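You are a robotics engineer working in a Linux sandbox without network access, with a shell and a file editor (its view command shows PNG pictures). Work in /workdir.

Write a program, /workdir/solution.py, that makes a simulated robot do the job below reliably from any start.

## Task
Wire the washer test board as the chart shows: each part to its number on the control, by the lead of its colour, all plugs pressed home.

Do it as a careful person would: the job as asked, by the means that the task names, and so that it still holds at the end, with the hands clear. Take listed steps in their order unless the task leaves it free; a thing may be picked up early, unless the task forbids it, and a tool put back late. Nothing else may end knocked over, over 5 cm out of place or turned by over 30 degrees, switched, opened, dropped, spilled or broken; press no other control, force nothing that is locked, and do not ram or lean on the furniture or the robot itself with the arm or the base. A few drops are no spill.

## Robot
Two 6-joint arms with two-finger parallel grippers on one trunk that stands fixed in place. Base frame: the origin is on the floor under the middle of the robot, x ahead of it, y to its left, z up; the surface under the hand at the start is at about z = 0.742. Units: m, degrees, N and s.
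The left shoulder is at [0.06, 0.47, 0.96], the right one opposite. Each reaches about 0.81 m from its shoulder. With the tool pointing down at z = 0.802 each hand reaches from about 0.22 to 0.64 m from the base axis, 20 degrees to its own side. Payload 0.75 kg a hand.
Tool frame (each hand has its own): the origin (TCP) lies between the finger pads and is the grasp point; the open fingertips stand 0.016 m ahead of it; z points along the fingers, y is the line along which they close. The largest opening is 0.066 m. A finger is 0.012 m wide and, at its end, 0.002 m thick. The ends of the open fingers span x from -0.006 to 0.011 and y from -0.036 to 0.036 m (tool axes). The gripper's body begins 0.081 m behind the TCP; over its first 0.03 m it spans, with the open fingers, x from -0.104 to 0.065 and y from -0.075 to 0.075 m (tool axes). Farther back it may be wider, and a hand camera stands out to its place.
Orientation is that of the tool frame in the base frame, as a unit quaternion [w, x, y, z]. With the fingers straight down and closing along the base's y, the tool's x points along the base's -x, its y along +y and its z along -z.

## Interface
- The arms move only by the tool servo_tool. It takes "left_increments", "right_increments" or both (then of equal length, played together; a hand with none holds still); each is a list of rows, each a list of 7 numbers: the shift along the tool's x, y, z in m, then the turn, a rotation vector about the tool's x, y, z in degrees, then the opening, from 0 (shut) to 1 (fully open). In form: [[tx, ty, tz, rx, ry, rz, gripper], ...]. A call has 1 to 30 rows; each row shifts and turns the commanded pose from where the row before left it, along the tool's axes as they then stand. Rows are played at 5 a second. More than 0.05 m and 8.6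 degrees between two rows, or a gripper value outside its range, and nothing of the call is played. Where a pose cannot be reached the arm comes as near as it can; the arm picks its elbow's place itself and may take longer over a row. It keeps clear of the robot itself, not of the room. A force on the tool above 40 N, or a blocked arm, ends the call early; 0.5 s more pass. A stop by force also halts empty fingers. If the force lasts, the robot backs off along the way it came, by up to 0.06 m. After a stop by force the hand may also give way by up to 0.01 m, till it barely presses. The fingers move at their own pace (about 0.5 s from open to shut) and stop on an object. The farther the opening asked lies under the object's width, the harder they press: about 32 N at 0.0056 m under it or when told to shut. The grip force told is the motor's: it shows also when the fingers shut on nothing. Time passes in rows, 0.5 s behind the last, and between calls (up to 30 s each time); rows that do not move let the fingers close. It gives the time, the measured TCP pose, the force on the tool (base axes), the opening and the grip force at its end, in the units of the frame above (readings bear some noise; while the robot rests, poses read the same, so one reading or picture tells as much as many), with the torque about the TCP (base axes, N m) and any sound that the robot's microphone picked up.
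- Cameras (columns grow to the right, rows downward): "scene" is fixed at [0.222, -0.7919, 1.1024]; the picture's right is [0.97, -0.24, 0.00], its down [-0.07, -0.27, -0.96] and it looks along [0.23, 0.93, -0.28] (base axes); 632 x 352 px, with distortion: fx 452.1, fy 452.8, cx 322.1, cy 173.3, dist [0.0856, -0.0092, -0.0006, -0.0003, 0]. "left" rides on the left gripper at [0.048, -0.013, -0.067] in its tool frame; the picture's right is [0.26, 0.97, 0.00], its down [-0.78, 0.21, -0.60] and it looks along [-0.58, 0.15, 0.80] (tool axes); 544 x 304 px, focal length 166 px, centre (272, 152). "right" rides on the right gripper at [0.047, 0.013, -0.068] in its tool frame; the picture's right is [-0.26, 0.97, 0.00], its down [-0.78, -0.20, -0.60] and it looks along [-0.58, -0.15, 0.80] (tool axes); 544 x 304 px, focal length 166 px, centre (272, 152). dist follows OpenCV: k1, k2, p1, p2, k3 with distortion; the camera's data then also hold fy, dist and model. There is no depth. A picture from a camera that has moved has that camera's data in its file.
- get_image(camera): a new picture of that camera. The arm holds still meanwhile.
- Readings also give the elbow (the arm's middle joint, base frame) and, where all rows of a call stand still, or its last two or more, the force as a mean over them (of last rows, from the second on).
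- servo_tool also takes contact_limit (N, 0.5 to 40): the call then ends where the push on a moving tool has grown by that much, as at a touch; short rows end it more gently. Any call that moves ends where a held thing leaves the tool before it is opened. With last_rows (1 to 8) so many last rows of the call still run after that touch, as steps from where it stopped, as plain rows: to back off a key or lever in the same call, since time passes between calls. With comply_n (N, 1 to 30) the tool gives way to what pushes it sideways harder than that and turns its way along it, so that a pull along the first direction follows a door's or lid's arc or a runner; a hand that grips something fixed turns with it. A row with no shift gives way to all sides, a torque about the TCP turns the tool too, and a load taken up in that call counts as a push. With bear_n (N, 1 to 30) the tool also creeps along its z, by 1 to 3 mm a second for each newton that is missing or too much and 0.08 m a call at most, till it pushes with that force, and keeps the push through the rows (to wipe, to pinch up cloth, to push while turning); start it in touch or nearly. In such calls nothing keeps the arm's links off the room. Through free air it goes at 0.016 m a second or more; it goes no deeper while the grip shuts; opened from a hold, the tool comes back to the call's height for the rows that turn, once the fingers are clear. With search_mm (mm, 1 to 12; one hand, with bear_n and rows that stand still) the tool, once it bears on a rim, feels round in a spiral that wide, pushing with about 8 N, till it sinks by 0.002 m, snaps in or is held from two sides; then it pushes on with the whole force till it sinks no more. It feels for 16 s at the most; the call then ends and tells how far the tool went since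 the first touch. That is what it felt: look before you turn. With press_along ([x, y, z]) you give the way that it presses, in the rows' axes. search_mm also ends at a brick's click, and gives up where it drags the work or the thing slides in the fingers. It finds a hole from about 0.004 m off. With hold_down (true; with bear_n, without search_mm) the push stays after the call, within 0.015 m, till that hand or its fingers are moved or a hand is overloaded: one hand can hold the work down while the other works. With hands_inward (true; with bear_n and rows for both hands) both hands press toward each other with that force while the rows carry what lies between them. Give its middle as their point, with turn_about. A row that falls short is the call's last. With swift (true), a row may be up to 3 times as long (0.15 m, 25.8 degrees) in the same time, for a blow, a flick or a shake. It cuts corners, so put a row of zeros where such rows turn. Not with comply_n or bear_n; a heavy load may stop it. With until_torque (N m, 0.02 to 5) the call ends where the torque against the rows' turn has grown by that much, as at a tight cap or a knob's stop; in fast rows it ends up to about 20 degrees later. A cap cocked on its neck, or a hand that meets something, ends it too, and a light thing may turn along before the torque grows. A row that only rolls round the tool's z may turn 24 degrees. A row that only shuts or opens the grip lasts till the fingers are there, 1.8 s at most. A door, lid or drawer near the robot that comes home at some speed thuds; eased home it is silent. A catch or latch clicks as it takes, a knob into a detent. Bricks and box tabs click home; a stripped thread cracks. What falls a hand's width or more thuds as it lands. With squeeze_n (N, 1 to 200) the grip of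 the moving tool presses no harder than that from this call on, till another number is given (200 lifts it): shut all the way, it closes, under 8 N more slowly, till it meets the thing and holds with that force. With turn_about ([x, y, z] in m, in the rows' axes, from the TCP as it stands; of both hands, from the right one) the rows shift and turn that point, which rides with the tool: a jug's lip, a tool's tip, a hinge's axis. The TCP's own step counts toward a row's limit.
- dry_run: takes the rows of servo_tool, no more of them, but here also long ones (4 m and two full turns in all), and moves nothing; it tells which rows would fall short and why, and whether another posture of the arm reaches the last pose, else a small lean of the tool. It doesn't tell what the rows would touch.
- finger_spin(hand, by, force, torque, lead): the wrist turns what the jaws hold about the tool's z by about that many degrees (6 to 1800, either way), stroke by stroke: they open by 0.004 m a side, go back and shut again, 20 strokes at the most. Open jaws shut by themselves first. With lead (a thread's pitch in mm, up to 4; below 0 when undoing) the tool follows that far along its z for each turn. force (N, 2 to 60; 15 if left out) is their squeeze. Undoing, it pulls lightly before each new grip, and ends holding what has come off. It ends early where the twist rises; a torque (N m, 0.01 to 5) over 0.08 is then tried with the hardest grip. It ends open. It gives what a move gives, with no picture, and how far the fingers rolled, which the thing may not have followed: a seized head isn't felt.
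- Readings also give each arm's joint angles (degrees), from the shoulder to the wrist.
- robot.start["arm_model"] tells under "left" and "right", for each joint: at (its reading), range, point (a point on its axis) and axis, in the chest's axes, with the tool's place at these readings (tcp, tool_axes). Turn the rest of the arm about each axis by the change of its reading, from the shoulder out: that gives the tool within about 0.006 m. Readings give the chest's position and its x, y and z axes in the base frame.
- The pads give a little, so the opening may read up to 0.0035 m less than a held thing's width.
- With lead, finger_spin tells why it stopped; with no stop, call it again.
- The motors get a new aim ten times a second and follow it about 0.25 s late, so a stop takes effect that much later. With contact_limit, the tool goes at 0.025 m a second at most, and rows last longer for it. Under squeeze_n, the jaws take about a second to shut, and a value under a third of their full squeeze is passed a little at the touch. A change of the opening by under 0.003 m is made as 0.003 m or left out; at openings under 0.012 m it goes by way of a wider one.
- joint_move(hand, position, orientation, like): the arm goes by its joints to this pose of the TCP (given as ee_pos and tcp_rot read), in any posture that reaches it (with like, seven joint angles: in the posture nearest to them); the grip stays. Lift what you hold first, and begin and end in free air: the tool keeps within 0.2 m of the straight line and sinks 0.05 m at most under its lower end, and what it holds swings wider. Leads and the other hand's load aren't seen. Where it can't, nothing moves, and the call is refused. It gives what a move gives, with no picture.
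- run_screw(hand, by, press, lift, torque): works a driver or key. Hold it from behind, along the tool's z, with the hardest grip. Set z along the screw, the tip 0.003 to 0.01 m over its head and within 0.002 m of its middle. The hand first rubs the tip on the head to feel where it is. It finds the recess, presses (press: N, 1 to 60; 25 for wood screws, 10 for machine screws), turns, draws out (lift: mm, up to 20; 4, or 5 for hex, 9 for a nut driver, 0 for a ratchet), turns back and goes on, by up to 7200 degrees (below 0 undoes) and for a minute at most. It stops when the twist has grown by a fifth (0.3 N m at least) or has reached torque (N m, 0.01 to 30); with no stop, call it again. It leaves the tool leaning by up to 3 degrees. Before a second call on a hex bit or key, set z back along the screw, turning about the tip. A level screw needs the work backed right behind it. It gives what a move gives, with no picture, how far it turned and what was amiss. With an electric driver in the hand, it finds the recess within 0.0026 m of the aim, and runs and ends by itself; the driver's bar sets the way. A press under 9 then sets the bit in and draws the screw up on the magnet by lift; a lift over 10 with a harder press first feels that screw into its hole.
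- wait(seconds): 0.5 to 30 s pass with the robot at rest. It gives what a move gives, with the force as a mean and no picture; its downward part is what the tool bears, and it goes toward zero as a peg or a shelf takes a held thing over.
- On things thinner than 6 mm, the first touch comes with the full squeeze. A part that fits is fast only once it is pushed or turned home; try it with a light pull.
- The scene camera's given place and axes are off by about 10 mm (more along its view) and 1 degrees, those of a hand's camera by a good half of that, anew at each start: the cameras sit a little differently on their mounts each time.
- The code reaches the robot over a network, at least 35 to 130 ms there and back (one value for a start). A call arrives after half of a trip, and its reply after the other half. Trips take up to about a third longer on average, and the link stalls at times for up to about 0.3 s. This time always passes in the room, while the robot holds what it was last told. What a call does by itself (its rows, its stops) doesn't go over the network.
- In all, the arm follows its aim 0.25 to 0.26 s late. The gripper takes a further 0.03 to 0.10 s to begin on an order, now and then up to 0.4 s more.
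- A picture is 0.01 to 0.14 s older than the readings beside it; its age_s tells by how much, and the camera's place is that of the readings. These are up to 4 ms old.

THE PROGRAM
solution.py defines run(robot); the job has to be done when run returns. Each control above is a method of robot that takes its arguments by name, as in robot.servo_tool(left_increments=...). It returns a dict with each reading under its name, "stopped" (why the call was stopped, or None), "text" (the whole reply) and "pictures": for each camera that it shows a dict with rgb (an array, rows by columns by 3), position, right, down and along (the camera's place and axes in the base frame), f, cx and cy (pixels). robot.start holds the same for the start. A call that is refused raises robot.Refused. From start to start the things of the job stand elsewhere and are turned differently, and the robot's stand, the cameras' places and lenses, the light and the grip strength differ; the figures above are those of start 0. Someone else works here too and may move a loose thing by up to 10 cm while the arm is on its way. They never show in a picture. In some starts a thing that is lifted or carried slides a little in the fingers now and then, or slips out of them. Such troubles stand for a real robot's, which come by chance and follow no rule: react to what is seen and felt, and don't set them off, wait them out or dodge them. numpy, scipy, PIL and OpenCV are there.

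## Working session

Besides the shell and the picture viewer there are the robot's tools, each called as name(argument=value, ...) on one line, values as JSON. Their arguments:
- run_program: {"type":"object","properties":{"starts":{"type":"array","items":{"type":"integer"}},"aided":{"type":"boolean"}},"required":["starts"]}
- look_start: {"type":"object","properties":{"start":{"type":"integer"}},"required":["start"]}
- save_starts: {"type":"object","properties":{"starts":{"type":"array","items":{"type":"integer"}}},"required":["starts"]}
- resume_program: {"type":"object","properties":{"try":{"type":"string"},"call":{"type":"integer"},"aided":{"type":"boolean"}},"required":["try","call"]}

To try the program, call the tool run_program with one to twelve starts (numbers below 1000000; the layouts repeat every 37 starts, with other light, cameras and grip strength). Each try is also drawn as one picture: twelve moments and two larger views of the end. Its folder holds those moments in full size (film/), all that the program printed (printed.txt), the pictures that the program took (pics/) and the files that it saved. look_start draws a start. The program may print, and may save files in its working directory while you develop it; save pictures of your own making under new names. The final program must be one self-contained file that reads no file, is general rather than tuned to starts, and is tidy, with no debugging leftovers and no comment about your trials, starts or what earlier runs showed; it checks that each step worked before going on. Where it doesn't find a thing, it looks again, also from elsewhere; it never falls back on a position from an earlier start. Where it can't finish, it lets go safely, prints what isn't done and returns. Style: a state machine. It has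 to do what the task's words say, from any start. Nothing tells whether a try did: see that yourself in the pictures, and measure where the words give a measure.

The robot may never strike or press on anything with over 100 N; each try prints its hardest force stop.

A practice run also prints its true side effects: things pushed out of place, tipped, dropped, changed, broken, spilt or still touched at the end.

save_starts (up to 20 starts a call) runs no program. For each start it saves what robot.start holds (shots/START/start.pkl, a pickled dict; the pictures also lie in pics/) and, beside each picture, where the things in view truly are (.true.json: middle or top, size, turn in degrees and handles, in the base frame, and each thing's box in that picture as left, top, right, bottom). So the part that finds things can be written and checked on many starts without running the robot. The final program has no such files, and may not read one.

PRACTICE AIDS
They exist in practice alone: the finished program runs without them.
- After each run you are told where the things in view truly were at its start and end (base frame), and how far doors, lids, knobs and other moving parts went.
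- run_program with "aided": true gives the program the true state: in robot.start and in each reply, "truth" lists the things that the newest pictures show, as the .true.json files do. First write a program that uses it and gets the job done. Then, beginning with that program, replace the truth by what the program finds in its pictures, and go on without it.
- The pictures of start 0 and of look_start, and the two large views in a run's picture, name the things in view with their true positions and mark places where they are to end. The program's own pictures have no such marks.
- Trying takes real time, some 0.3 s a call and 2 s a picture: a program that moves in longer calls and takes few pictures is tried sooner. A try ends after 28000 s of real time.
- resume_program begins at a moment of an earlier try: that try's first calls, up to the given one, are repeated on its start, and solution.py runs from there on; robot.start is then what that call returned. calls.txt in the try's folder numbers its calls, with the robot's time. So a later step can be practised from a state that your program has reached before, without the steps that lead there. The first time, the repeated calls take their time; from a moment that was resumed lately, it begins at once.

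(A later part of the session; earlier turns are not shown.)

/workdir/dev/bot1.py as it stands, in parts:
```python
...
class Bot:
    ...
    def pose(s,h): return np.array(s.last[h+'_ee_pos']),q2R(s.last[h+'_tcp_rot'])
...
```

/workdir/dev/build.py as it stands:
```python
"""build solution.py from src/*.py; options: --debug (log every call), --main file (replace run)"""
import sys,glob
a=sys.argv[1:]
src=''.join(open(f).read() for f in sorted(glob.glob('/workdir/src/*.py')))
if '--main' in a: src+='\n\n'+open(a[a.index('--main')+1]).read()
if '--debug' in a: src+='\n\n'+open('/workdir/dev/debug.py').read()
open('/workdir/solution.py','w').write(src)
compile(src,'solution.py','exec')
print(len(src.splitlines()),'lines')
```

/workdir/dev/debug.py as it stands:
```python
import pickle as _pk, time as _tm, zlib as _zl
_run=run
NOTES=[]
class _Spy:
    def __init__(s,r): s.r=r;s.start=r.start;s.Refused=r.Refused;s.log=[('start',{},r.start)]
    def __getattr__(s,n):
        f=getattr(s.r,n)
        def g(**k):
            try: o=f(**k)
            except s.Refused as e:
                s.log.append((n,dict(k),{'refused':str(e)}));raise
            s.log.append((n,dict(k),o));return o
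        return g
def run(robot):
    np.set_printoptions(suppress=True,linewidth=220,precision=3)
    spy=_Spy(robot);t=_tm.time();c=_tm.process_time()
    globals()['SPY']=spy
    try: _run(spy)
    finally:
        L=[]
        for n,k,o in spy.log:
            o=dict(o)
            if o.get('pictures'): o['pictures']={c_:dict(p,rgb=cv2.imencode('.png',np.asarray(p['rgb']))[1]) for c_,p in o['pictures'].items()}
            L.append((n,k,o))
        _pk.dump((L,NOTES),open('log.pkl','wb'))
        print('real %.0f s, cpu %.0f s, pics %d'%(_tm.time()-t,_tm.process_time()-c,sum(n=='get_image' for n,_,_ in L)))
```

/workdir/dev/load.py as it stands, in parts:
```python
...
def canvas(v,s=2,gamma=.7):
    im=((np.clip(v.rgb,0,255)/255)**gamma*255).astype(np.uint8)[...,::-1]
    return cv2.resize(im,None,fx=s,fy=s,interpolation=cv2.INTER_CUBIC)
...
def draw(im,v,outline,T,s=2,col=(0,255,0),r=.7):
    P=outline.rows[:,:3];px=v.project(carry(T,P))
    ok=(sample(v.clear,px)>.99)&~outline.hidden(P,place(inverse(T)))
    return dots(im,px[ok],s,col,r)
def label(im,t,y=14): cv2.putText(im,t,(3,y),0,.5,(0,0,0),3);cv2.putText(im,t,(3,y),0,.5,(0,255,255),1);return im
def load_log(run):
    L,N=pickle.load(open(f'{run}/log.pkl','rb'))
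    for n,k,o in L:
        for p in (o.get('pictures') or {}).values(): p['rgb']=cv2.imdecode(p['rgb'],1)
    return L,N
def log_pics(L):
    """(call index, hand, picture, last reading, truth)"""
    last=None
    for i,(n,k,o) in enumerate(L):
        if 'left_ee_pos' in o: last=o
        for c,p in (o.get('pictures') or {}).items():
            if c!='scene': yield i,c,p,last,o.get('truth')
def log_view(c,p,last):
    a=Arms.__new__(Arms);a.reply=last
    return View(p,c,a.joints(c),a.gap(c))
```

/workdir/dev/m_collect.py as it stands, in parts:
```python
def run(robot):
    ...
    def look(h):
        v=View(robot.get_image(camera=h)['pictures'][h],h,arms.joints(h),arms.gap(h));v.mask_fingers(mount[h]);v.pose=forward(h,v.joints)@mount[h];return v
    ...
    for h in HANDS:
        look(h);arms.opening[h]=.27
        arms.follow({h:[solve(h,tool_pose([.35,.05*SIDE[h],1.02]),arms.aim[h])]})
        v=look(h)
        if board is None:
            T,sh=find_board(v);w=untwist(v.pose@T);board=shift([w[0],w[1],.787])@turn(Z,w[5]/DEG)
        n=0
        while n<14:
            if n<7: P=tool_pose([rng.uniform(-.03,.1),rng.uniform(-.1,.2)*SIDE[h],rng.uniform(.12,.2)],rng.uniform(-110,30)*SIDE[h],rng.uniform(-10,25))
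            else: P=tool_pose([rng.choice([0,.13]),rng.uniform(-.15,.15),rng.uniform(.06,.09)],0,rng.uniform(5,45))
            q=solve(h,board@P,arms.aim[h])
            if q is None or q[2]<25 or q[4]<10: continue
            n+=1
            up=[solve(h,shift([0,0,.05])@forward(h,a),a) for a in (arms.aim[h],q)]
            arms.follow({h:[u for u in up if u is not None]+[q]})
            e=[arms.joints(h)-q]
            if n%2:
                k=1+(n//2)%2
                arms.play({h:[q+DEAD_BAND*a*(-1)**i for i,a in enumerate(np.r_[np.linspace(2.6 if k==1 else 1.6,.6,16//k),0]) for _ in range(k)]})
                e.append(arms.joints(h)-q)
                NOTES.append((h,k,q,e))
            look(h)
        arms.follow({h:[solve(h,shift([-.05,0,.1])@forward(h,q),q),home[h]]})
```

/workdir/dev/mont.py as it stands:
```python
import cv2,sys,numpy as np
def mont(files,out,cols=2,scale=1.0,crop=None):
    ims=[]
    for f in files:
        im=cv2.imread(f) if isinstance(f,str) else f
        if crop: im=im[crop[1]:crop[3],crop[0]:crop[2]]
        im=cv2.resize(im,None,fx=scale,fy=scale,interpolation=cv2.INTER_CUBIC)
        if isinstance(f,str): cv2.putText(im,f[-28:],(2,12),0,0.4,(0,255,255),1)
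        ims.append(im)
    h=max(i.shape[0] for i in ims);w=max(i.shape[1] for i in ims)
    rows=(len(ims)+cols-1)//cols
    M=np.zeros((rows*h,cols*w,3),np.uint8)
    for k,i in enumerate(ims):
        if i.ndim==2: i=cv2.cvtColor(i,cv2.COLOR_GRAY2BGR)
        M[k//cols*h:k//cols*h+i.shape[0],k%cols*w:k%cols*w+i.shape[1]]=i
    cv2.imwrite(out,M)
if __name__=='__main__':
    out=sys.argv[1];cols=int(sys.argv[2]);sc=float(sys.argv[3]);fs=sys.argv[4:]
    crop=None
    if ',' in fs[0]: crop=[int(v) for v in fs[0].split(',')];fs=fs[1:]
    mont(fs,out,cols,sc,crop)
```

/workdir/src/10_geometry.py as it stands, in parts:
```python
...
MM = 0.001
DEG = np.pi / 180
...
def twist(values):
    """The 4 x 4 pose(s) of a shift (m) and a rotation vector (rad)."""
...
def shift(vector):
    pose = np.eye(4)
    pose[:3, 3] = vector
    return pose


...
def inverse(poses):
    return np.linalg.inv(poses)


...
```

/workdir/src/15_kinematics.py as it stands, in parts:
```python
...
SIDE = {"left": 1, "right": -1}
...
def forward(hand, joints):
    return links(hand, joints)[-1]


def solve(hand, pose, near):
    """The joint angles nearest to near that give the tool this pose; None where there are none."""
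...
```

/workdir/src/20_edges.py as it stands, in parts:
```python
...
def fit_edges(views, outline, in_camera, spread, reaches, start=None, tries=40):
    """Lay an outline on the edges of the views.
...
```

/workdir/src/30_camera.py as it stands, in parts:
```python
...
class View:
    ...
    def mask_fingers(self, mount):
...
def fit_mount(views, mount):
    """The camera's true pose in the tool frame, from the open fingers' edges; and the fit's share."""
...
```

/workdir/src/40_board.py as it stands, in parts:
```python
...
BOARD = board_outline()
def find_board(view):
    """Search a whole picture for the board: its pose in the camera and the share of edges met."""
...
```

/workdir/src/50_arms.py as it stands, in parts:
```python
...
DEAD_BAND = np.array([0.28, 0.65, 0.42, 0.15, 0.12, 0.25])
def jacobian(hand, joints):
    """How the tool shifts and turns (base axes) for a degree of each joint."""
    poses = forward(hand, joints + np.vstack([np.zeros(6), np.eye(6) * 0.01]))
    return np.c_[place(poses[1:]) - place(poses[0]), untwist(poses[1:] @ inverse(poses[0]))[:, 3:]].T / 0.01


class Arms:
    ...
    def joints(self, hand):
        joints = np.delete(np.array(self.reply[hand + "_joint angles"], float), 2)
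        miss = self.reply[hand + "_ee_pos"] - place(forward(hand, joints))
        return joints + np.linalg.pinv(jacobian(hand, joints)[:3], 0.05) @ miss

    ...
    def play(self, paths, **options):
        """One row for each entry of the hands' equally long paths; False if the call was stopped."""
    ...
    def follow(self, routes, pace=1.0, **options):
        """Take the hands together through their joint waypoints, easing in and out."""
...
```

run_program(starts=[2,8,18], aided=true)

```text
start 2: the program crashed; ended at 77 s after 29 calls; force stops 0; side effects: none; picture: runs/016_start2/film.png
truly, at the start (base frame, m): yellow lead middle [0.476, 0.286, 0.733]; yellow plug middle [0.447, 0.184, 0.736], turned 177.0 degrees; yellow plug middle [0.495, 0.182, 0.736], turned 177.0 degrees; red lead middle [0.269, -0.414, 0.733]; red plug middle [0.246, -0.311, 0.736], turned 0.0 degrees; red plug middle [0.294, -0.311, 0.736], turned 0.0 degrees; blue lead middle [0.264, 0.291, 0.733]; blue plug middle [0.234, 0.189, 0.736], turned 177.0 degrees; blue plug middle [0.282, 0.186, 0.736], turned 177.0 degrees; green lead middle [0.416, -0.461, 0.733]; green plug middle [0.405, -0.356, 0.736], turned -7.0 degrees; green plug middle [0.452, -0.361, 0.736], turned -7.0 degrees; black lead middle [0.363, 0.28, 0.733]; black plug middle [0.355, 0.174, 0.736], turned -171.0 degrees; black plug middle [0.403, 0.181, 0.736], turned -171.0 degrees; wiring chart middle [0.667, 0.025, 0.863], turned -79.0 degrees
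truly, at the end (base frame, m): yellow lead middle [0.476, 0.286, 0.733]; yellow plug middle [0.447, 0.184, 0.736], turned 177.0 degrees; yellow plug middle [0.495, 0.182, 0.736], turned 177.0 degrees; red lead middle [0.269, -0.414, 0.733]; red plug middle [0.246, -0.311, 0.736], turned 0.0 degrees; red plug middle [0.294, -0.311, 0.736], turned 0.0 degrees; blue lead middle [0.264, 0.291, 0.733]; blue plug middle [0.234, 0.189, 0.736], turned 177.0 degrees; blue plug middle [0.282, 0.186, 0.736], turned 177.0 degrees; green lead middle [0.416, -0.461, 0.733]; green plug middle [0.405, -0.356, 0.736], turned -7.0 degrees; green plug middle [0.452, -0.361, 0.736], turned -7.0 degrees; black lead middle [0.363, 0.28, 0.733]; black plug middle [0.355, 0.174, 0.736], turned -171.0 degrees; black plug middle [0.403, 0.181, 0.736], turned -171.0 degrees; wiring chart middle [0.667, 0.025, 0.863], turned -79.0 degrees
real 51 s, cpu 1 s, pics 10
Traceback (most recent call last):
  File "solution.py", line 550, in run
    try: _run(spy)
         ~~~~^^^^^
  File "solution.py", line 526, in run
    arms.play({h:[q+DEAD_BAND*a*(-1)**i for i,a in enumerate(np.r_[np.linspace(2.6 if k==1 else 1.6,.6,16//k),0]) for _ in range(k)]})
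    ~~~~~~~~~^^^^^^^^^^^^^^^^^^^^^^^^^^^^^^^^^^^^^^^^^^^^^^^^^^^^^^^^^^^^^^^^^^^^^^^^^^^^^^^^^^^^^^^^^^^^^^^^^^^^^^^^^^^^^^^^^^^^^^^^^
  File "solution.py", line 469, in play
    self.reply = self.robot.servo_tool(**options)
                 ~~~~~~~~~~~~~~~~~~~~~^^^^^^^^^^^
  File "solution.py", line 541, in g
    try: o=f(**k)
           ~^^^^^
Refused: row 2 steps farther than a row can; nothing moved

start 8: the program crashed; ended at 84 s after 31 calls; force stops 0; side effects: none; picture: runs/016_start8/film.png
truly, at the start (base frame, m): yellow lead middle [0.569, 0.383, 0.753]; yellow plug middle [0.533, 0.284, 0.756], turned 173.0 degrees; yellow plug middle [0.58, 0.278, 0.756], turned 173.0 degrees; red lead middle [0.401, -0.323, 0.753]; red plug middle [0.336, -0.24, 0.756], turned 25.0 degrees; red plug middle [0.38, -0.22, 0.756], turned 25.0 degrees; blue lead middle [0.356, 0.409, 0.753]; blue plug middle [0.333, 0.305, 0.756], turned -179.0 degrees; blue plug middle [0.381, 0.306, 0.756], turned -179.0 degrees; green lead middle [0.482, -0.334, 0.753]; green plug middle [0.454, -0.232, 0.756], turned 2.0 degrees; green plug middle [0.502, -0.23, 0.756], turned 2.0 degrees; black lead middle [0.467, 0.367, 0.753]; black plug middle [0.433, 0.267, 0.756], turned 175.0 degrees; black plug middle [0.481, 0.262, 0.756], turned 175.0 degrees; wiring chart middle [0.764, 0.091, 0.883], turned -76.0 degrees
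truly, at the end (base frame, m): yellow lead middle [0.569, 0.383, 0.753]; yellow plug middle [0.533, 0.284, 0.756], turned 173.0 degrees; yellow plug middle [0.58, 0.278, 0.756], turned 173.0 degrees; red lead middle [0.401, -0.323, 0.753]; red plug middle [0.336, -0.24, 0.756], turned 25.0 degrees; red plug middle [0.38, -0.22, 0.756], turned 25.0 degrees; blue plug middle [0.333, 0.305, 0.756], turned -179.0 degrees; blue plug middle [0.381, 0.306, 0.756], turned -179.0 degrees; green lead middle [0.482, -0.334, 0.753]; green plug middle [0.454, -0.232, 0.756], turned 2.0 degrees; green plug middle [0.502, -0.23, 0.756], turned 2.0 degrees; black lead middle [0.467, 0.367, 0.753]; black plug middle [0.433, 0.267, 0.756], turned 175.0 degrees; black plug middle [0.481, 0.262, 0.756], turned 175.0 degrees; wiring chart middle [0.764, 0.091, 0.883], turned -76.0 degrees
real 55 s, cpu 1 s, pics 10
Traceback (most recent call last):
  File "solution.py", line 550, in run
    try: _run(spy)
         ~~~~^^^^^
  File "solution.py", line 526, in run
    arms.play({h:[q+DEAD_BAND*a*(-1)**i for i,a in enumerate(np.r_[np.linspace(2.6 if k==1 else 1.6,.6,16//k),0]) for _ in range(k)]})
    ~~~~~~~~~^^^^^^^^^^^^^^^^^^^^^^^^^^^^^^^^^^^^^^^^^^^^^^^^^^^^^^^^^^^^^^^^^^^^^^^^^^^^^^^^^^^^^^^^^^^^^^^^^^^^^^^^^^^^^^^^^^^^^^^^^
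  File "solution.py", line 469, in play
    self.reply = self.robot.servo_tool(**options)
                 ~~~~~~~~~~~~~~~~~~~~~^^^^^^^^^^^
  File "solution.py", line 541, in g
    try: o=f(**k)
           ~^^^^^
Refused: row 2 steps farther than a row can; nothing moved

start 18: the program crashed; ended at 77 s after 29 calls; force stops 0; side effects: none; picture: runs/016_start18/film.png
truly, at the start (base frame, m): yellow lead middle [0.679, 0.33, 0.733]; yellow plug middle [0.616, 0.245, 0.736], turned 156.0 degrees; yellow plug middle [0.66, 0.226, 0.736], turned 156.0 degrees; red lead middle [0.42, -0.387, 0.733]; red plug middle [0.442, -0.284, 0.736], turned -25.0 degrees; red plug middle [0.485, -0.304, 0.736], turned -25.0 degrees; blue lead middle [0.323, 0.344, 0.734]; blue plug middle [0.299, 0.237, 0.736], turned 176.0 degrees; blue plug middle [0.344, 0.246, 0.736], turned 175.0 degrees; green lead middle [0.54, -0.339, 0.733]; green plug middle [0.485, -0.246, 0.736], turned 4.0 degrees; green plug middle [0.533, -0.242, 0.736], turned 4.0 degrees; black lead middle [0.37, 0.369, 0.734]; black plug middle [0.403, 0.276, 0.737], turned -142.0 degrees; black plug middle [0.444, 0.285, 0.736], turned -148.0 degrees
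truly, at the end (base frame, m): yellow plug middle [0.66, 0.226, 0.736], turned 156.0 degrees; red lead middle [0.42, -0.387, 0.733]; red plug middle [0.442, -0.284, 0.736], turned -25.0 degrees; red plug middle [0.485, -0.304, 0.736], turned -25.0 degrees; blue lead middle [0.323, 0.344, 0.734]; blue plug middle [0.299, 0.237, 0.736], turned 176.0 degrees; blue plug middle [0.344, 0.246, 0.736], turned 175.0 degrees; green lead middle [0.54, -0.339, 0.733]; green plug middle [0.485, -0.246, 0.736], turned 4.0 degrees; green plug middle [0.533, -0.242, 0.736], turned 4.0 degrees; black lead middle [0.37, 0.369, 0.734]; black plug middle [0.403, 0.276, 0.737], turned -142.0 degrees; black plug middle [0.444, 0.285, 0.736], turned -148.0 degrees; wiring chart middle [0.831, -0.043, 0.863], turned -77.0 degrees
real 52 s, cpu 1 s, pics 10
Traceback (most recent call last):
  File "solution.py", line 550, in run
    try: _run(spy)
         ~~~~^^^^^
  File "solution.py", line 526, in run
    arms.play({h:[q+DEAD_BAND*a*(-1)**i for i,a in enumerate(np.r_[np.linspace(2.6 if k==1 else 1.6,.6,16//k),0]) for _ in range(k)]})
    ~~~~~~~~~^^^^^^^^^^^^^^^^^^^^^^^^^^^^^^^^^^^^^^^^^^^^^^^^^^^^^^^^^^^^^^^^^^^^^^^^^^^^^^^^^^^^^^^^^^^^^^^^^^^^^^^^^^^^^^^^^^^^^^^^^
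  File "solution.py", line 469, in play
    self.reply = self.robot.servo_tool(**options)
                 ~~~~~~~~~~~~~~~~~~~~~^^^^^^^^^^^
  File "solution.py", line 541, in g
    try: o=f(**k)
           ~^^^^^
Refused: row 2 steps farther than a row can; nothing moved
```

```bash
cd /workdir && cat > /tmp/t.py <<'EOF'
exec(open('dev/load.py').read())
for s in (2,8,18):
    L,N=load_log(f'runs/016_start{s}')
    for h,k,q,e in N:
        J=jacobian(h,q)[:3]
        print(s,k,q.round(),e[0].round(2),(J@e[0]/MM).round(1),e[1].round(2),(J@e[1]/MM).round(1))
    print([(len(k.get('left_increments',[])),o['time']) for n,k,o in L if n=='servo_tool'])
EOF
python3 /tmp/t.py
```

```text
2 1 [45. 27. 79. -1. 74. 63.] [ 0.07 -0.27 -0.63  0.27  0.24 -0.44] [ 0.7 -2.8  5.4] [ 0.11  0.26 -0.15  0.14  0.08  0.16] [-0.8 -1.2 -1.4]
2 2 [ 46.  38.  62.  19.  64. -52.] [ 0.12 -0.05 -0.97 -0.01  0.56  0.43] [ 0.3 -2.5  6. ] [-0.01  0.61 -0.59 -0.02  0.22 -0.07] [ 1.  -0.9 -2.7]
2 1 [ 50.  36.  56.  13.  75. -46.] [-0.27 -0.01 -0.7  -0.05  0.46  0.07] [2.8 0.9 4. ] [-0.1   0.46 -0.61  0.05  0.67 -0.23] [ 0.5  0.4 -1.4]
2 2 [54. 19. 81. -6. 77. 63.] [-0.28  0.57 -0.74  0.01  0.35 -0.16] [ 3.  -0.4 -0.7] [0.01 0.21 0.06 0.01 0.13 0.04] [-0.5  0.5 -2. ]Traceback (most recent call last):
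  File "/tmp/t.py", line 7, in <module>
    print([(len(k.get('left_increments',[])),o['time']) for n,k,o in L if n=='servo_tool'])
                                             ~^^^^^^^^
KeyError: 'time'
```

```bash
cd /workdir && sed -i "s/o\['time'\]/o.get('time')/" /tmp/t.py && cat >> /tmp/t.py <<'EOF'
    print(np.array(L[-1][1]['left_increments'])[:3],L[-1][2],L[-2][2]['text'])
EOF
python3 /tmp/t.py | grep -v "^right\|^chest"
```

```text
2 1 [45. 27. 79. -1. 74. 63.] [ 0.07 -0.27 -0.63  0.27  0.24 -0.44] [ 0.7 -2.8  5.4] [ 0.11  0.26 -0.15  0.14  0.08  0.16] [-0.8 -1.2 -1.4]
2 2 [ 46.  38.  62.  19.  64. -52.] [ 0.12 -0.05 -0.97 -0.01  0.56  0.43] [ 0.3 -2.5  6. ] [-0.01  0.61 -0.59 -0.02  0.22 -0.07] [ 1.  -0.9 -2.7]
2 1 [ 50.  36.  56.  13.  75. -46.] [-0.27 -0.01 -0.7  -0.05  0.46  0.07] [2.8 0.9 4. ] [-0.1   0.46 -0.61  0.05  0.67 -0.23] [ 0.5  0.4 -1.4]
2 2 [54. 19. 81. -6. 77. 63.] [-0.28  0.57 -0.74  0.01  0.35 -0.16] [ 3.  -0.4 -0.7] [0.01 0.21 0.06 0.01 0.13 0.04] [-0.5  0.5 -2. ]
[(10, 2.7), (12, 5.7), (22, 11.2), (17, 15.2), (30, 21.9), (6, 23.6), (30, 30.3), (11, 33.2), (18, 37.5), (12, 40.5), (16, 44.4), (17, 48.4), (30, 55.2), (29, 61.6), (14, 65.1), (18, 69.3), (16, 73.1), (15, 76.9), (17, None)]
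[[ 0.016 -0.001  0.022 -1.71   2.49   0.368  0.27 ]
 [-0.029  0.005 -0.044  3.273 -4.893 -0.729  0.27 ]
 [ 0.031 -0.002  0.039 -3.094  4.64   0.691  0.27 ]] {'refused': 'row 2 steps farther than a row can; nothing moved'} time: 76.9
left_ee_pos: [0.4865, 0.0297, 0.8765]
left_tcp_rot: [0.096, 0.04, 0.995, -0.003]
left_contact_force: [-8.6, 8.8, -1.1]
left_ft_torque: [-0.05, 0.01, 0.04]
left_finger_gap: 0.0172
left_gripper_force: 0.1
left_joint angles: [48.4, 57.6, 0.0, 32.1, -7.7, 82.5, 44.2]
left_elbow: [0.2492, 0.2568, 1.0709]
left joints allow a turn about the tool's z of: [210.0, -130.0]
8 1 [38. 23. 85. -1. 71. 65.] [ 0.27 -0.15 -0.94 -0.04  0.59 -0.26] [ 1.  -3.4  5.9] [-0.01  0.42  0.11 -0.03 -0.21 -0.06] [-0.   0.2 -3.9]
8 2 [45. 51. 33. -0. 95. 49.] [-0.22  0.72 -1.18 -0.24  1.14 -0.43] [ 1.6  2.7 -1. ] [-0.04  1.05 -2.08 -0.34  0.92 -0.13] [ 2.8 -0.7  0.4]
8 1 [ 35.  18.  88.  13.  58. -41.] [ 0.   -0.01 -0.7   0.07  0.39 -0.32] [ 1.5 -1.5  4. ] [-0.09  0.63 -0.01 -0.03  0.07 -0.32] [ 0.3  0.8 -5.4]
8 2 [40. 35. 64.  2. 83. 45.] [ 0.28  0.24 -1.23 -0.05  0.55 -0.21] [ 1.  -3.9  4.2] [-0.04  0.8  -0.06 -0.06  0.04 -0.11] [ 0.   0.7 -6.8]
[(8, 2.3), (12, 5.4), (25, 11.5), (17, 15.5), (30, 22.2), (6, 24.1), (15, 27.8), (18, 32.0), (30, 38.7), (6, 40.5), (11, 43.5), (17, 47.5), (14, 51.0), (30, 57.7), (29, 64.2), (18, 68.4), (30, 75.1), (3, 76.3), (30, 83.1), (3, 84.3), (17, None)]
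[[ 0.014  0.003  0.022 -2.424  1.869  0.227  0.27 ]
 [-0.026 -0.004 -0.044  4.679 -3.698 -0.457  0.27 ]
 [ 0.027  0.007  0.04  -4.428  3.509  0.434  0.27 ]] {'refused': 'row 2 steps farther than a row can; nothing moved'} time: 84.3
left_ee_pos: [0.397, -0.0104, 0.8551]
left_tcp_rot: [0.05, -0.021, 0.999, 0.003]
left_contact_force: [1.3, -4.3, 1.2]
left_ft_torque: [0.11, 0.01, -0.05]
left_finger_gap: 0.0175
left_gripper_force: 0.0
left_joint angles: [56.7, 54.4, 0.0, 41.9, -5.1, 81.0, 59.7]
left_elbow: [0.2129, 0.2369, 1.0861]
left joints allow a turn about the tool's z of: [230.0, -110.0]
18 1 [36. 28. 76. -1. 75. 63.] [ 0.06 -0.34 -0.54  0.03  0.23 -0.25] [ 1.3 -1.7  5.6] [ 0.04  0.48 -0.16 -0.04 -0.19  0.15] [ 0.8 -0.8 -3.2]
18 2 [ 38.  39.  59.  19.  66. -51.] [ 0.27  0.12 -1.26 -0.59  0.79  0.4 ] [ 0.6 -2.3  5.2] [-0.08  0.95 -0.43 -0.41  0.45  0.2 ] [ 0.9  1.6 -8. ]
18 1 [ 42.  38.  52.  13.  76. -45.] [-0.17  0.78 -1.41 -0.55  0.71  0.31] [ 4.2  0.9 -0.3] [-0.03  0.8  -0.52 -0.24  0.29  0.01] [ 1.4  0.2 -5.3]
18 2 [45. 20. 79. -6. 78. 63.] [-0.3   0.43 -0.32 -0.21  0.11 -0.38] [ 2.9  1.5 -1.7] [-0.07  0.31  0.31 -0.29 -0.16 -0.18] [ 0.6  1.6 -4. ]
[(8, 2.2), (12, 5.4), (23, 11.0), (17, 15.0), (30, 21.6), (6, 23.4), (30, 30.1), (11, 32.8), (18, 37.0), (12, 40.1), (17, 44.1), (17, 48.1), (30, 54.8), (29, 61.2), (15, 64.9), (18, 69.1), (16, 73.0), (17, 77.2), (17, None)]
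[[ 0.016 -0.002  0.022 -1.709  2.488  0.394  0.27 ]
 [-0.029  0.006 -0.044  3.272 -4.887 -0.779  0.27 ]
 [ 0.031 -0.003  0.04  -3.094  4.634  0.739  0.27 ]] {'refused': 'row 2 steps farther than a row can; nothing moved'} time: 77.2
left_ee_pos: [0.5546, 0.0966, 0.8753]
left_tcp_rot: [0.097, -0.038, 0.995, 0.007]
left_contact_force: [-8.3, 6.4, 0.4]
left_ft_torque: [-0.02, -0.02, 0.09]
left_finger_gap: 0.0182
left_gripper_force: 0.0
left_joint angles: [39.6, 62.5, 0.0, 22.6, -7.9, 87.2, 43.7]
left_elbow: [0.286, 0.283, 1.046]
left joints allow a turn about the tool's z of: [210.0, -130.0]
```

```bash
cd /workdir && python3 - <<'EOF'
s=open('dev/m_collect.py').read()
a=s.index("            if n%2:");b=s.index("            look(h)\n        arms.follow({h:[solve(h,shift([-.05")
s=s[:a]+'''            if n in (9,12):
                J=jacobian(h,q);sg=np.sign(J[2]+1e-9);back=sg*DEAD_BAND*2.6
                for i in range(6):
                    a=arms.aim[h]-e[-1]*(i in (1,3,4))
                    arms.play({h:[a+back*f for f in ((1,1,1,.5,.2,0) if n==9 else (1,1,1,.5,.2,.1,0,0,0))]})
                    e.append(arms.joints(h)-q)
                NOTES.append((h,n,q,e))
'''+s[b:]
s=s.replace("rng.uniform(-110,30)*SIDE[h]","[-20,-60,-100,-110,-70,-30,25][n]*SIDE[h]")
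open('dev/m_collect.py','w').write(s)
EOF
python3 dev/build.py --main dev/m_collect.py --debug
```

```text
560 lines
```

run_program(starts=[2,8,18,1,6,35], aided=true)

```text
start 2: the program ran to its end; ended at 218 s after 96 calls; force stops 0; side effects: none; picture: runs/017_start2/film.png
truly, at the start (base frame, m): yellow lead middle [0.476, 0.286, 0.733]; yellow plug middle [0.447, 0.184, 0.736], turned 177.0 degrees; yellow plug middle [0.495, 0.182, 0.736], turned 177.0 degrees; red lead middle [0.269, -0.414, 0.733]; red plug middle [0.246, -0.311, 0.736], turned 0.0 degrees; red plug middle [0.294, -0.311, 0.736], turned 0.0 degrees; blue lead middle [0.264, 0.291, 0.733]; blue plug middle [0.234, 0.189, 0.736], turned 177.0 degrees; blue plug middle [0.282, 0.186, 0.736], turned 177.0 degrees; green lead middle [0.416, -0.461, 0.733]; green plug middle [0.405, -0.356, 0.736], turned -7.0 degrees; green plug middle [0.452, -0.361, 0.736], turned -7.0 degrees; black lead middle [0.363, 0.28, 0.733]; black plug middle [0.355, 0.174, 0.736], turned -171.0 degrees; black plug middle [0.403, 0.181, 0.736], turned -171.0 degrees; wiring chart middle [0.667, 0.025, 0.863], turned -79.0 degrees
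truly, at the end (base frame, m): yellow lead middle [0.476, 0.286, 0.733]; yellow plug middle [0.447, 0.184, 0.736], turned 177.0 degrees; yellow plug middle [0.495, 0.182, 0.736], turned 177.0 degrees; red lead middle [0.269, -0.414, 0.733]; red plug middle [0.246, -0.311, 0.736], turned 0.0 degrees; red plug middle [0.294, -0.311, 0.736], turned 0.0 degrees; blue lead middle [0.264, 0.291, 0.733]; blue plug middle [0.234, 0.189, 0.736], turned 177.0 degrees; blue plug middle [0.282, 0.186, 0.736], turned 177.0 degrees; green lead middle [0.416, -0.461, 0.733]; green plug middle [0.405, -0.356, 0.736], turned -7.0 degrees; green plug middle [0.452, -0.361, 0.736], turned -7.0 degrees; black lead middle [0.363, 0.28, 0.733]; black plug middle [0.355, 0.174, 0.736], turned -171.0 degrees; black plug middle [0.403, 0.181, 0.736], turned -171.0 degrees
real 143 s, cpu 2 s, pics 32

start 8: the program ran to its end; ended at 213 s after 94 calls; force stops 0; side effects: none; picture: runs/017_start8/film.png
truly, at the start (base frame, m): yellow lead middle [0.569, 0.383, 0.753]; yellow plug middle [0.533, 0.284, 0.756], turned 173.0 degrees; yellow plug middle [0.58, 0.278, 0.756], turned 173.0 degrees; red lead middle [0.401, -0.323, 0.753]; red plug middle [0.336, -0.24, 0.756], turned 25.0 degrees; red plug middle [0.38, -0.22, 0.756], turned 25.0 degrees; blue lead middle [0.356, 0.409, 0.753]; blue plug middle [0.333, 0.305, 0.756], turned -179.0 degrees; blue plug middle [0.381, 0.306, 0.756], turned -179.0 degrees; green lead middle [0.482, -0.334, 0.753]; green plug middle [0.454, -0.232, 0.756], turned 2.0 degrees; green plug middle [0.502, -0.23, 0.756], turned 2.0 degrees; black lead middle [0.467, 0.367, 0.753]; black plug middle [0.433, 0.267,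 0.756], turned 175.0 degrees; black plug middle [0.481, 0.262, 0.756], turned 175.0 degrees; wiring chart middle [0.764, 0.091, 0.883], turned -76.0 degrees
truly, at the end (base frame, m): yellow lead middle [0.569, 0.383, 0.753]; yellow plug middle [0.533, 0.284, 0.756], turned 173.0 degrees; yellow plug middle [0.58, 0.278, 0.756], turned 173.0 degrees; red lead middle [0.401, -0.323, 0.753]; red plug middle [0.336, -0.24, 0.756], turned 25.0 degrees; red plug middle [0.38, -0.22, 0.756], turned 25.0 degrees; blue lead middle [0.356, 0.409, 0.753]; blue plug middle [0.333, 0.305, 0.756], turned -179.0 degrees; blue plug middle [0.381, 0.306, 0.756], turned -179.0 degrees; green lead middle [0.482, -0.334, 0.753]; green plug middle [0.454, -0.232, 0.756], turned 2.0 degrees; green plug middle [0.502, -0.23, 0.756], turned 2.0 degrees; black lead middle [0.467, 0.367, 0.753]; black plug middle [0.481, 0.262, 0.756], turned 175.0 degrees
real 141 s, cpu 1 s, pics 32

start 18: the program ran to its end; ended at 209 s after 92 calls; force stops 0; side effects: none; picture: runs/017_start18/film.png
truly, at the start (base frame, m): yellow lead middle [0.679, 0.33, 0.733]; yellow plug middle [0.616, 0.245, 0.736], turned 156.0 degrees; yellow plug middle [0.66, 0.226, 0.736], turned 156.0 degrees; red lead middle [0.42, -0.387, 0.733]; red plug middle [0.442, -0.284, 0.736], turned -25.0 degrees; red plug middle [0.485, -0.304, 0.736], turned -25.0 degrees; blue lead middle [0.323, 0.344, 0.734]; blue plug middle [0.299, 0.237, 0.736], turned 176.0 degrees; blue plug middle [0.344, 0.246, 0.736], turned 175.0 degrees; green lead middle [0.54, -0.339, 0.733]; green plug middle [0.485, -0.246, 0.736], turned 4.0 degrees; green plug middle [0.533, -0.242, 0.736],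 turned 4.0 degrees; black lead middle [0.37, 0.369, 0.734]; black plug middle [0.403, 0.276, 0.737], turned -142.0 degrees; black plug middle [0.444, 0.285, 0.736], turned -148.0 degrees
truly, at the end (base frame, m): yellow lead middle [0.679, 0.33, 0.733]; yellow plug middle [0.616, 0.245, 0.736], turned 156.0 degrees; yellow plug middle [0.66, 0.226, 0.736], turned 156.0 degrees; red lead middle [0.42, -0.387, 0.733]; red plug middle [0.442, -0.284, 0.736], turned -25.0 degrees; red plug middle [0.485, -0.304, 0.736], turned -25.0 degrees; blue lead middle [0.323, 0.344, 0.734]; blue plug middle [0.299, 0.237, 0.736], turned 176.0 degrees; blue plug middle [0.344, 0.246, 0.736], turned 175.0 degrees; green lead middle [0.54, -0.339, 0.733]; green plug middle [0.485, -0.246, 0.736], turned 4.0 degrees; green plug middle [0.533, -0.242, 0.736], turned 4.0 degrees; black lead middle [0.37, 0.369, 0.734]; black plug middle [0.403, 0.276, 0.737], turned -142.0 degrees; black plug middle [0.444, 0.285, 0.736], turned -148.0 degrees
real 137 s, cpu 1 s, pics 32

start 1: the program ran to its end; ended at 208 s after 92 calls; force stops 0; side effects: none; picture: runs/017_start1/film.png
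truly, at the start (base frame, m): yellow lead middle [0.626, 0.43, 0.736]; yellow plug middle [0.578, 0.335, 0.739], turned 166.0 degrees; yellow plug middle [0.625, 0.324, 0.739], turned 166.0 degrees; red lead middle [0.43, -0.321, 0.736]; red plug middle [0.426, -0.216, 0.739], turned -11.0 degrees; red plug middle [0.473, -0.225, 0.739], turned -11.0 degrees; blue lead middle [0.4, 0.426, 0.736]; blue plug middle [0.356, 0.33, 0.739], turned 169.0 degrees; blue plug middle [0.403, 0.32, 0.739], turned 169.0 degrees; green lead middle [0.56, -0.347, 0.736]; green plug middle [0.549, -0.241, 0.739], turned -7.0 degrees; green plug middle [0.597, -0.248, 0.739], turned -7.0 degrees; black lead middle [0.487, 0.439, 0.736]; black plug middle [0.471, 0.334, 0.739], turned -176.0 degrees; black plug middle [0.519, 0.338, 0.739], turned -176.0 degrees
truly, at the end (base frame, m): yellow lead middle [0.626, 0.43, 0.736]; yellow plug middle [0.578, 0.335, 0.739], turned 166.0 degrees; yellow plug middle [0.625, 0.324, 0.739], turned 166.0 degrees; red lead middle [0.43, -0.321, 0.736]; red plug middle [0.426, -0.216, 0.739], turned -11.0 degrees; red plug middle [0.473, -0.225, 0.739], turned -11.0 degrees; blue lead middle [0.4, 0.426, 0.736]; blue plug middle [0.356, 0.33, 0.739], turned 169.0 degrees; blue plug middle [0.403, 0.32, 0.739], turned 169.0 degrees; green lead middle [0.56, -0.347, 0.736]; green plug middle [0.549, -0.241, 0.739], turned -7.0 degrees; green plug middle [0.597, -0.248, 0.739], turned -7.0 degrees; black lead middle [0.487, 0.439, 0.736]; black plug middle [0.471, 0.334, 0.739], turned -176.0 degrees; black plug middle [0.519, 0.338, 0.739], turned -176.0 degrees
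real 138 s, cpu 1 s, pics 32

start 6: the program ran to its end; ended at 209 s after 92 calls; force stops 0; side effects: none; picture: runs/017_start6/film.png
truly, at the start (base frame, m): yellow lead middle [0.657, 0.336, 0.735]; yellow plug middle [0.623, 0.236, 0.738], turned 174.0 degrees; yellow plug middle [0.671, 0.231, 0.738], turned 174.0 degrees; red lead middle [0.314, -0.378, 0.735]; red plug middle [0.334, -0.274, 0.738], turned -24.0 degrees; red plug middle [0.377, -0.293, 0.738], turned -24.0 degrees; blue lead middle [0.514, 0.386, 0.735]; blue plug middle [0.464, 0.292, 0.738], turned 165.0 degrees; blue plug middle [0.511, 0.28, 0.738], turned 165.0 degrees; green lead middle [0.539, -0.375, 0.735]; green plug middle [0.566, -0.272, 0.738], turned -28.0 degrees; green plug middle [0.608, -0.295, 0.738], turned -28.0 degrees; black lead middle [0.493, 0.31, 0.74]; black plug middle [0.477, 0.208, 0.738], turned -177.0 degrees; black plug middle [0.525, 0.21, 0.738], turned -177.0 degrees
truly, at the end (base frame, m): yellow lead middle [0.657, 0.336, 0.735]; yellow plug middle [0.623, 0.236, 0.738], turned 174.0 degrees; yellow plug middle [0.671, 0.231, 0.738], turned 174.0 degrees; red lead middle [0.314, -0.378, 0.735]; red plug middle [0.334, -0.274, 0.738], turned -24.0 degrees; red plug middle [0.377, -0.293, 0.738], turned -24.0 degrees; blue lead middle [0.514, 0.386, 0.735]; blue plug middle [0.464, 0.292, 0.738], turned 165.0 degrees; blue plug middle [0.511, 0.28, 0.738], turned 165.0 degrees; green lead middle [0.539, -0.375, 0.735]; green plug middle [0.566, -0.272, 0.738], turned -28.0 degrees; green plug middle [0.608, -0.295, 0.738], turned -28.0 degrees; black lead middle [0.493, 0.31, 0.74]; black plug middle [0.477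, 0.208, 0.738], turned -177.0 degrees; black plug middle [0.525, 0.21, 0.738], turned -177.0 degrees
real 138 s, cpu 1 s, pics 32

start 35: the program ran to its end; ended at 196 s after 91 calls; force stops 0; side effects: none; picture: runs/017_start35/film.png
truly, at the start (base frame, m): yellow lead middle [0.618, 0.386, 0.738]; yellow plug middle [0.572, 0.29, 0.741], turned 168.0 degrees; yellow plug middle [0.619, 0.28, 0.741], turned 168.0 degrees; red lead middle [0.442, -0.328, 0.738]; red plug middle [0.416, -0.226, 0.741], turned 1.0 degrees; red plug middle [0.464, -0.225, 0.741], turned 1.0 degrees; blue lead middle [0.412, 0.378, 0.739]; blue plug middle [0.353, 0.296, 0.741], turned 159.0 degrees; blue plug middle [0.37, 0.281, 0.741], turned 146.0 degrees; green lead middle [0.557, -0.35, 0.738]; green plug middle [0.546, -0.245, 0.741], turned -7.0 degrees; green plug middle [0.594, -0.251, 0.741], turned -7.0 degrees; black lead middle [0.463, 0.363, 0.739]; black plug middle [0.439, 0.259, 0.741], turned 180.0 degrees; black plug middle [0.484, 0.259, 0.741], turned -180.0 degrees
truly, at the end (base frame, m): yellow lead middle [0.618, 0.386, 0.738]; yellow plug middle [0.572, 0.29, 0.741], turned 168.0 degrees; yellow plug middle [0.619, 0.28, 0.741], turned 168.0 degrees; red lead middle [0.442, -0.328, 0.738]; red plug middle [0.416, -0.226, 0.741], turned 1.0 degrees; red plug middle [0.464, -0.225, 0.741], turned 1.0 degrees; blue lead middle [0.412, 0.378, 0.739]; blue plug middle [0.353, 0.296, 0.741], turned 159.0 degrees; blue plug middle [0.37, 0.281, 0.741], turned 146.0 degrees; green lead middle [0.557, -0.35, 0.738]; green plug middle [0.546, -0.245, 0.741], turned -7.0 degrees; green plug middle [0.594, -0.251, 0.741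], turned -7.0 degrees; black lead middle [0.463, 0.363, 0.739]; black plug middle [0.439, 0.259, 0.741], turned 180.0 degrees; black plug middle [0.484, 0.259, 0.741], turned -180.0 degrees
real 129 s, cpu 1 s, pics 32
```

```bash
cd /workdir && cat > /tmp/t.py <<'EOF'
exec(open('dev/load.py').read())
for s in (2,8,18,1,6,35):
    L,N=load_log(f'runs/017_start{s}')
    for h,k,q,e in N:
        J=jacobian(h,q)[:3]
        print(s,k,q[2].round(),*[' '.join('%5.1f'%v for v in J@x/MM)+' |' for x in e[1:]])
EOF
python3 /tmp/t.py
```

```text
2 9 61.0  -0.7  -3.5   6.2 |  -0.5  -0.2   0.0 |  -2.6   2.9  -3.5 |   1.1  -3.0   2.5 |   0.4  -0.0   0.1 |   2.4  -0.4   1.4 |
2 12 53.0  -1.6  -4.3   4.7 |   0.6   0.7   2.1 |   0.8  -0.2   1.9 |  -0.6   0.5  -1.2 |   0.1  -0.8   2.1 |   0.2  -1.8   2.6 |
2 9 112.0   1.7   5.0   5.0 |   0.2   0.3   0.5 |   0.3   0.2   0.4 |  -0.8   0.0   0.0 |   0.0   0.5  -0.9 |   0.1  -0.6   0.2 |
2 12 67.0   0.3   4.1   3.0 |   0.6  -0.7   0.4 |   1.7  -0.5   1.3 |  -1.4  -0.5  -3.0 |   0.8   1.2   1.1 |   0.1   0.9   1.4 |
8 9 79.0   0.6  -2.0   5.1 |   0.3  -0.1  -0.3 |  -0.0   0.4  -0.3 |   0.7   0.1  -0.1 |  -0.0   0.1  -0.8 |  -0.2  -0.4  -0.4 |
8 12 69.0  -0.6  -3.0   3.9 |   1.5  -0.4   1.1 |  -0.2   2.5   0.2 |   0.3  -2.0   0.0 |   0.3  -0.8   0.1 |   0.2   0.4   0.1 |
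8 9 41.0  -0.9   3.5   2.2 |  -0.1   0.5  -0.3 |  -0.9   0.9  -1.3 |   0.7   0.1   2.2 |   0.5  -0.2   1.8 |   1.3   0.5   2.7 |
8 12 66.0  -1.0   4.2   5.3 |  -0.7  -1.0  -2.4 |  -0.0   0.4   1.0 |   0.1   0.1  -0.6 |   0.5  -1.5  -3.0 |   0.5  -1.5  -1.5 |
18 9 49.0  -0.6  -2.5   4.2 |   0.7  -0.4   2.1 |   0.7  -0.3   1.2 |   0.6   0.6   0.0 |  -0.3  -0.1  -1.9 |  -1.5  -0.8  -0.3 |
18 12 79.0   0.9  -2.6   5.4 |  -2.2   1.1  -2.0 |  -2.5   1.8  -1.9 |   1.4  -1.6   1.8 |   0.3   1.2  -1.6 |  -1.0   2.4  -3.4 |
18 9 60.0  -0.5   6.0   6.2 |  -0.3  -0.5  -0.5 |  -1.9  -1.7  -4.5 |  -0.3  -0.2   0.8 |   1.1   0.7   1.5 |   2.0   0.6   2.7 |
18 12 53.0  -1.2   3.7   5.1 |   0.4   0.3   0.7 |  -0.3  -0.3  -0.6 |   0.0  -1.1  -0.7 |  -1.3   1.3  -1.3 |   0.3   2.5   2.4 |
1 9 78.0   1.7  -0.6   1.5 |   0.6  -0.7   1.9 |  -1.3  -1.6   1.8 |   0.6  -0.4  -0.7 |   0.5  -0.2   1.6 |   1.7   0.6   0.8 |
1 12 85.0   2.4  -1.9   3.6 |  -1.2   0.8  -0.9 |  -0.5  -0.2   1.3 |  -0.0   1.0  -1.3 |   0.9   0.8   0.4 |   1.4   0.0  -0.7 |
1 9 36.0  -2.1   5.2   2.1 |  -2.1  -1.3 -12.4 |  -0.9  -1.9  -2.8 |  -1.6   1.3   3.3 |   1.8   0.1  -2.8 |   0.2  -0.4  -2.8 |
1 12 25.0  -3.0   0.7 -11.4 |  -1.3   1.1  -1.5 |   0.1   2.5  13.0 |   1.1  -0.7  -2.5 |  -0.4  -1.0   2.7 |  -2.2  -4.1  -9.9 |
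6 9 69.0  -0.3  -5.1   6.1 |   1.5   1.1  -0.9 |   1.9  -0.5   0.0 |  -0.7  -0.1  -0.4 |  -0.2   0.5  -0.9 |  -0.1   2.8  -0.2 |
6 12 82.0  -0.0  -3.8   5.1 |   1.2  -1.0   0.9 |   1.4  -0.5   0.4 |   0.0   0.5   0.0 |  -0.2  -0.2  -0.3 |  -0.8  -1.1   0.2 |
6 9 49.0  -1.6   5.0   3.6 |  -0.7  -0.0  -0.8 |  -0.6  -0.4   0.2 |  -0.6   0.1  -0.6 |   0.5  -0.0   0.2 |   0.6  -0.2  -2.0 |
6 12 62.0  -1.5   3.7   6.1 |   0.3  -0.2  -1.1 |  -1.6  -2.4  -3.6 |   0.2   1.7   2.0 |   1.5  -0.0   1.6 |   1.1   0.6   1.0 |
35 9 68.0   1.1  -3.7   6.1 |   0.8   0.1  -0.5 |  -0.1   0.8  -1.3 |   0.3  -0.5   0.9 |   0.4   0.4  -0.4 |  -1.1  -0.0  -0.5 |
35 12 63.0  -0.1  -3.8   4.6 |   0.8  -0.2   1.1 |   0.5  -0.1   0.3 |  -1.0   0.0  -3.6 |   1.0   0.0   2.9 |  -0.3   0.0   3.2 |
35 9 26.0  -1.8   1.8  -8.4 |   1.1   0.1   8.7 |  -1.2  -0.9   5.4 |   2.4   1.7   8.4 |  -0.2  -0.2  -1.9 |   0.4   0.2  -6.9 |
35 12 54.0  -0.5   4.8   4.9 |   0.7  -0.9  -0.6 |  -1.3  -1.8  -4.7 |   0.5   0.3   2.1 |   0.2  -0.0  -1.3 |  -0.9   0.6  -0.2 |
```

```bash
cd /workdir && cat > dev/calib1.py <<'EOF'
exec(open('dev/load.py').read())
out={};ims=[]
for s in (2,8,18,1,6,35):
    L,N=load_log(f'runs/017_start{s}');mount={};obs=[];last={};nom={}
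    for i,h,p,r,tr in log_pics(L):
        v=log_view(h,p,r)
        if h not in mount:
            nom[h]=inverse(forward(h,v.joints))@v.pose
            mount[h]=fit_mount([v],nom[h])[0]
        v.mask_fingers(mount[h]);v.pose=forward(h,v.joints)@mount[h]
        best=None
        c=[find_board(v)[0]]+([inverse(v.pose)@last[h]] if h in last else [])
        for T in c:
            sp=np.diag([6*MM]*3+[2*DEG]*3)
            f=fit_edges([v],BOARD,lambda _,x:twist(x)@T,sp,(16,8,3),tries=80);T=twist(f.values)@T
            f=fit_edges([v],BOARD,lambda _,x:twist(x)@T,sp*2,(3,2),tries=4);T=twist(f.values)@T
            if best is None or f.share>best[0].share: best=(f,T)
        f,T=best
        ims.append((f.share,label(draw(canvas(v,1),v,BOARD,T,1,r=.3),f'{s} {i} {f.share:.2f} {f.met:.0f}')[:200]))
        if f.share>.52 and f.met>60:
            last[h]=v.pose@T;obs.append((i,h,v.joints,T,f.information,f.share))
    out[s]=(mount,nom,obs);print(s,len(obs))
pickle.dump(out,open('dev/calib1.pkl','wb'))
ims.sort(key=lambda a:a[0]);mont([i[1] for i in ims[:36:2]],'view/a.png',3,1.15)
EOF
python3 dev/calib1.py
```

```text
2 30
8 28
18 32
1 34
6 34
35 33
```

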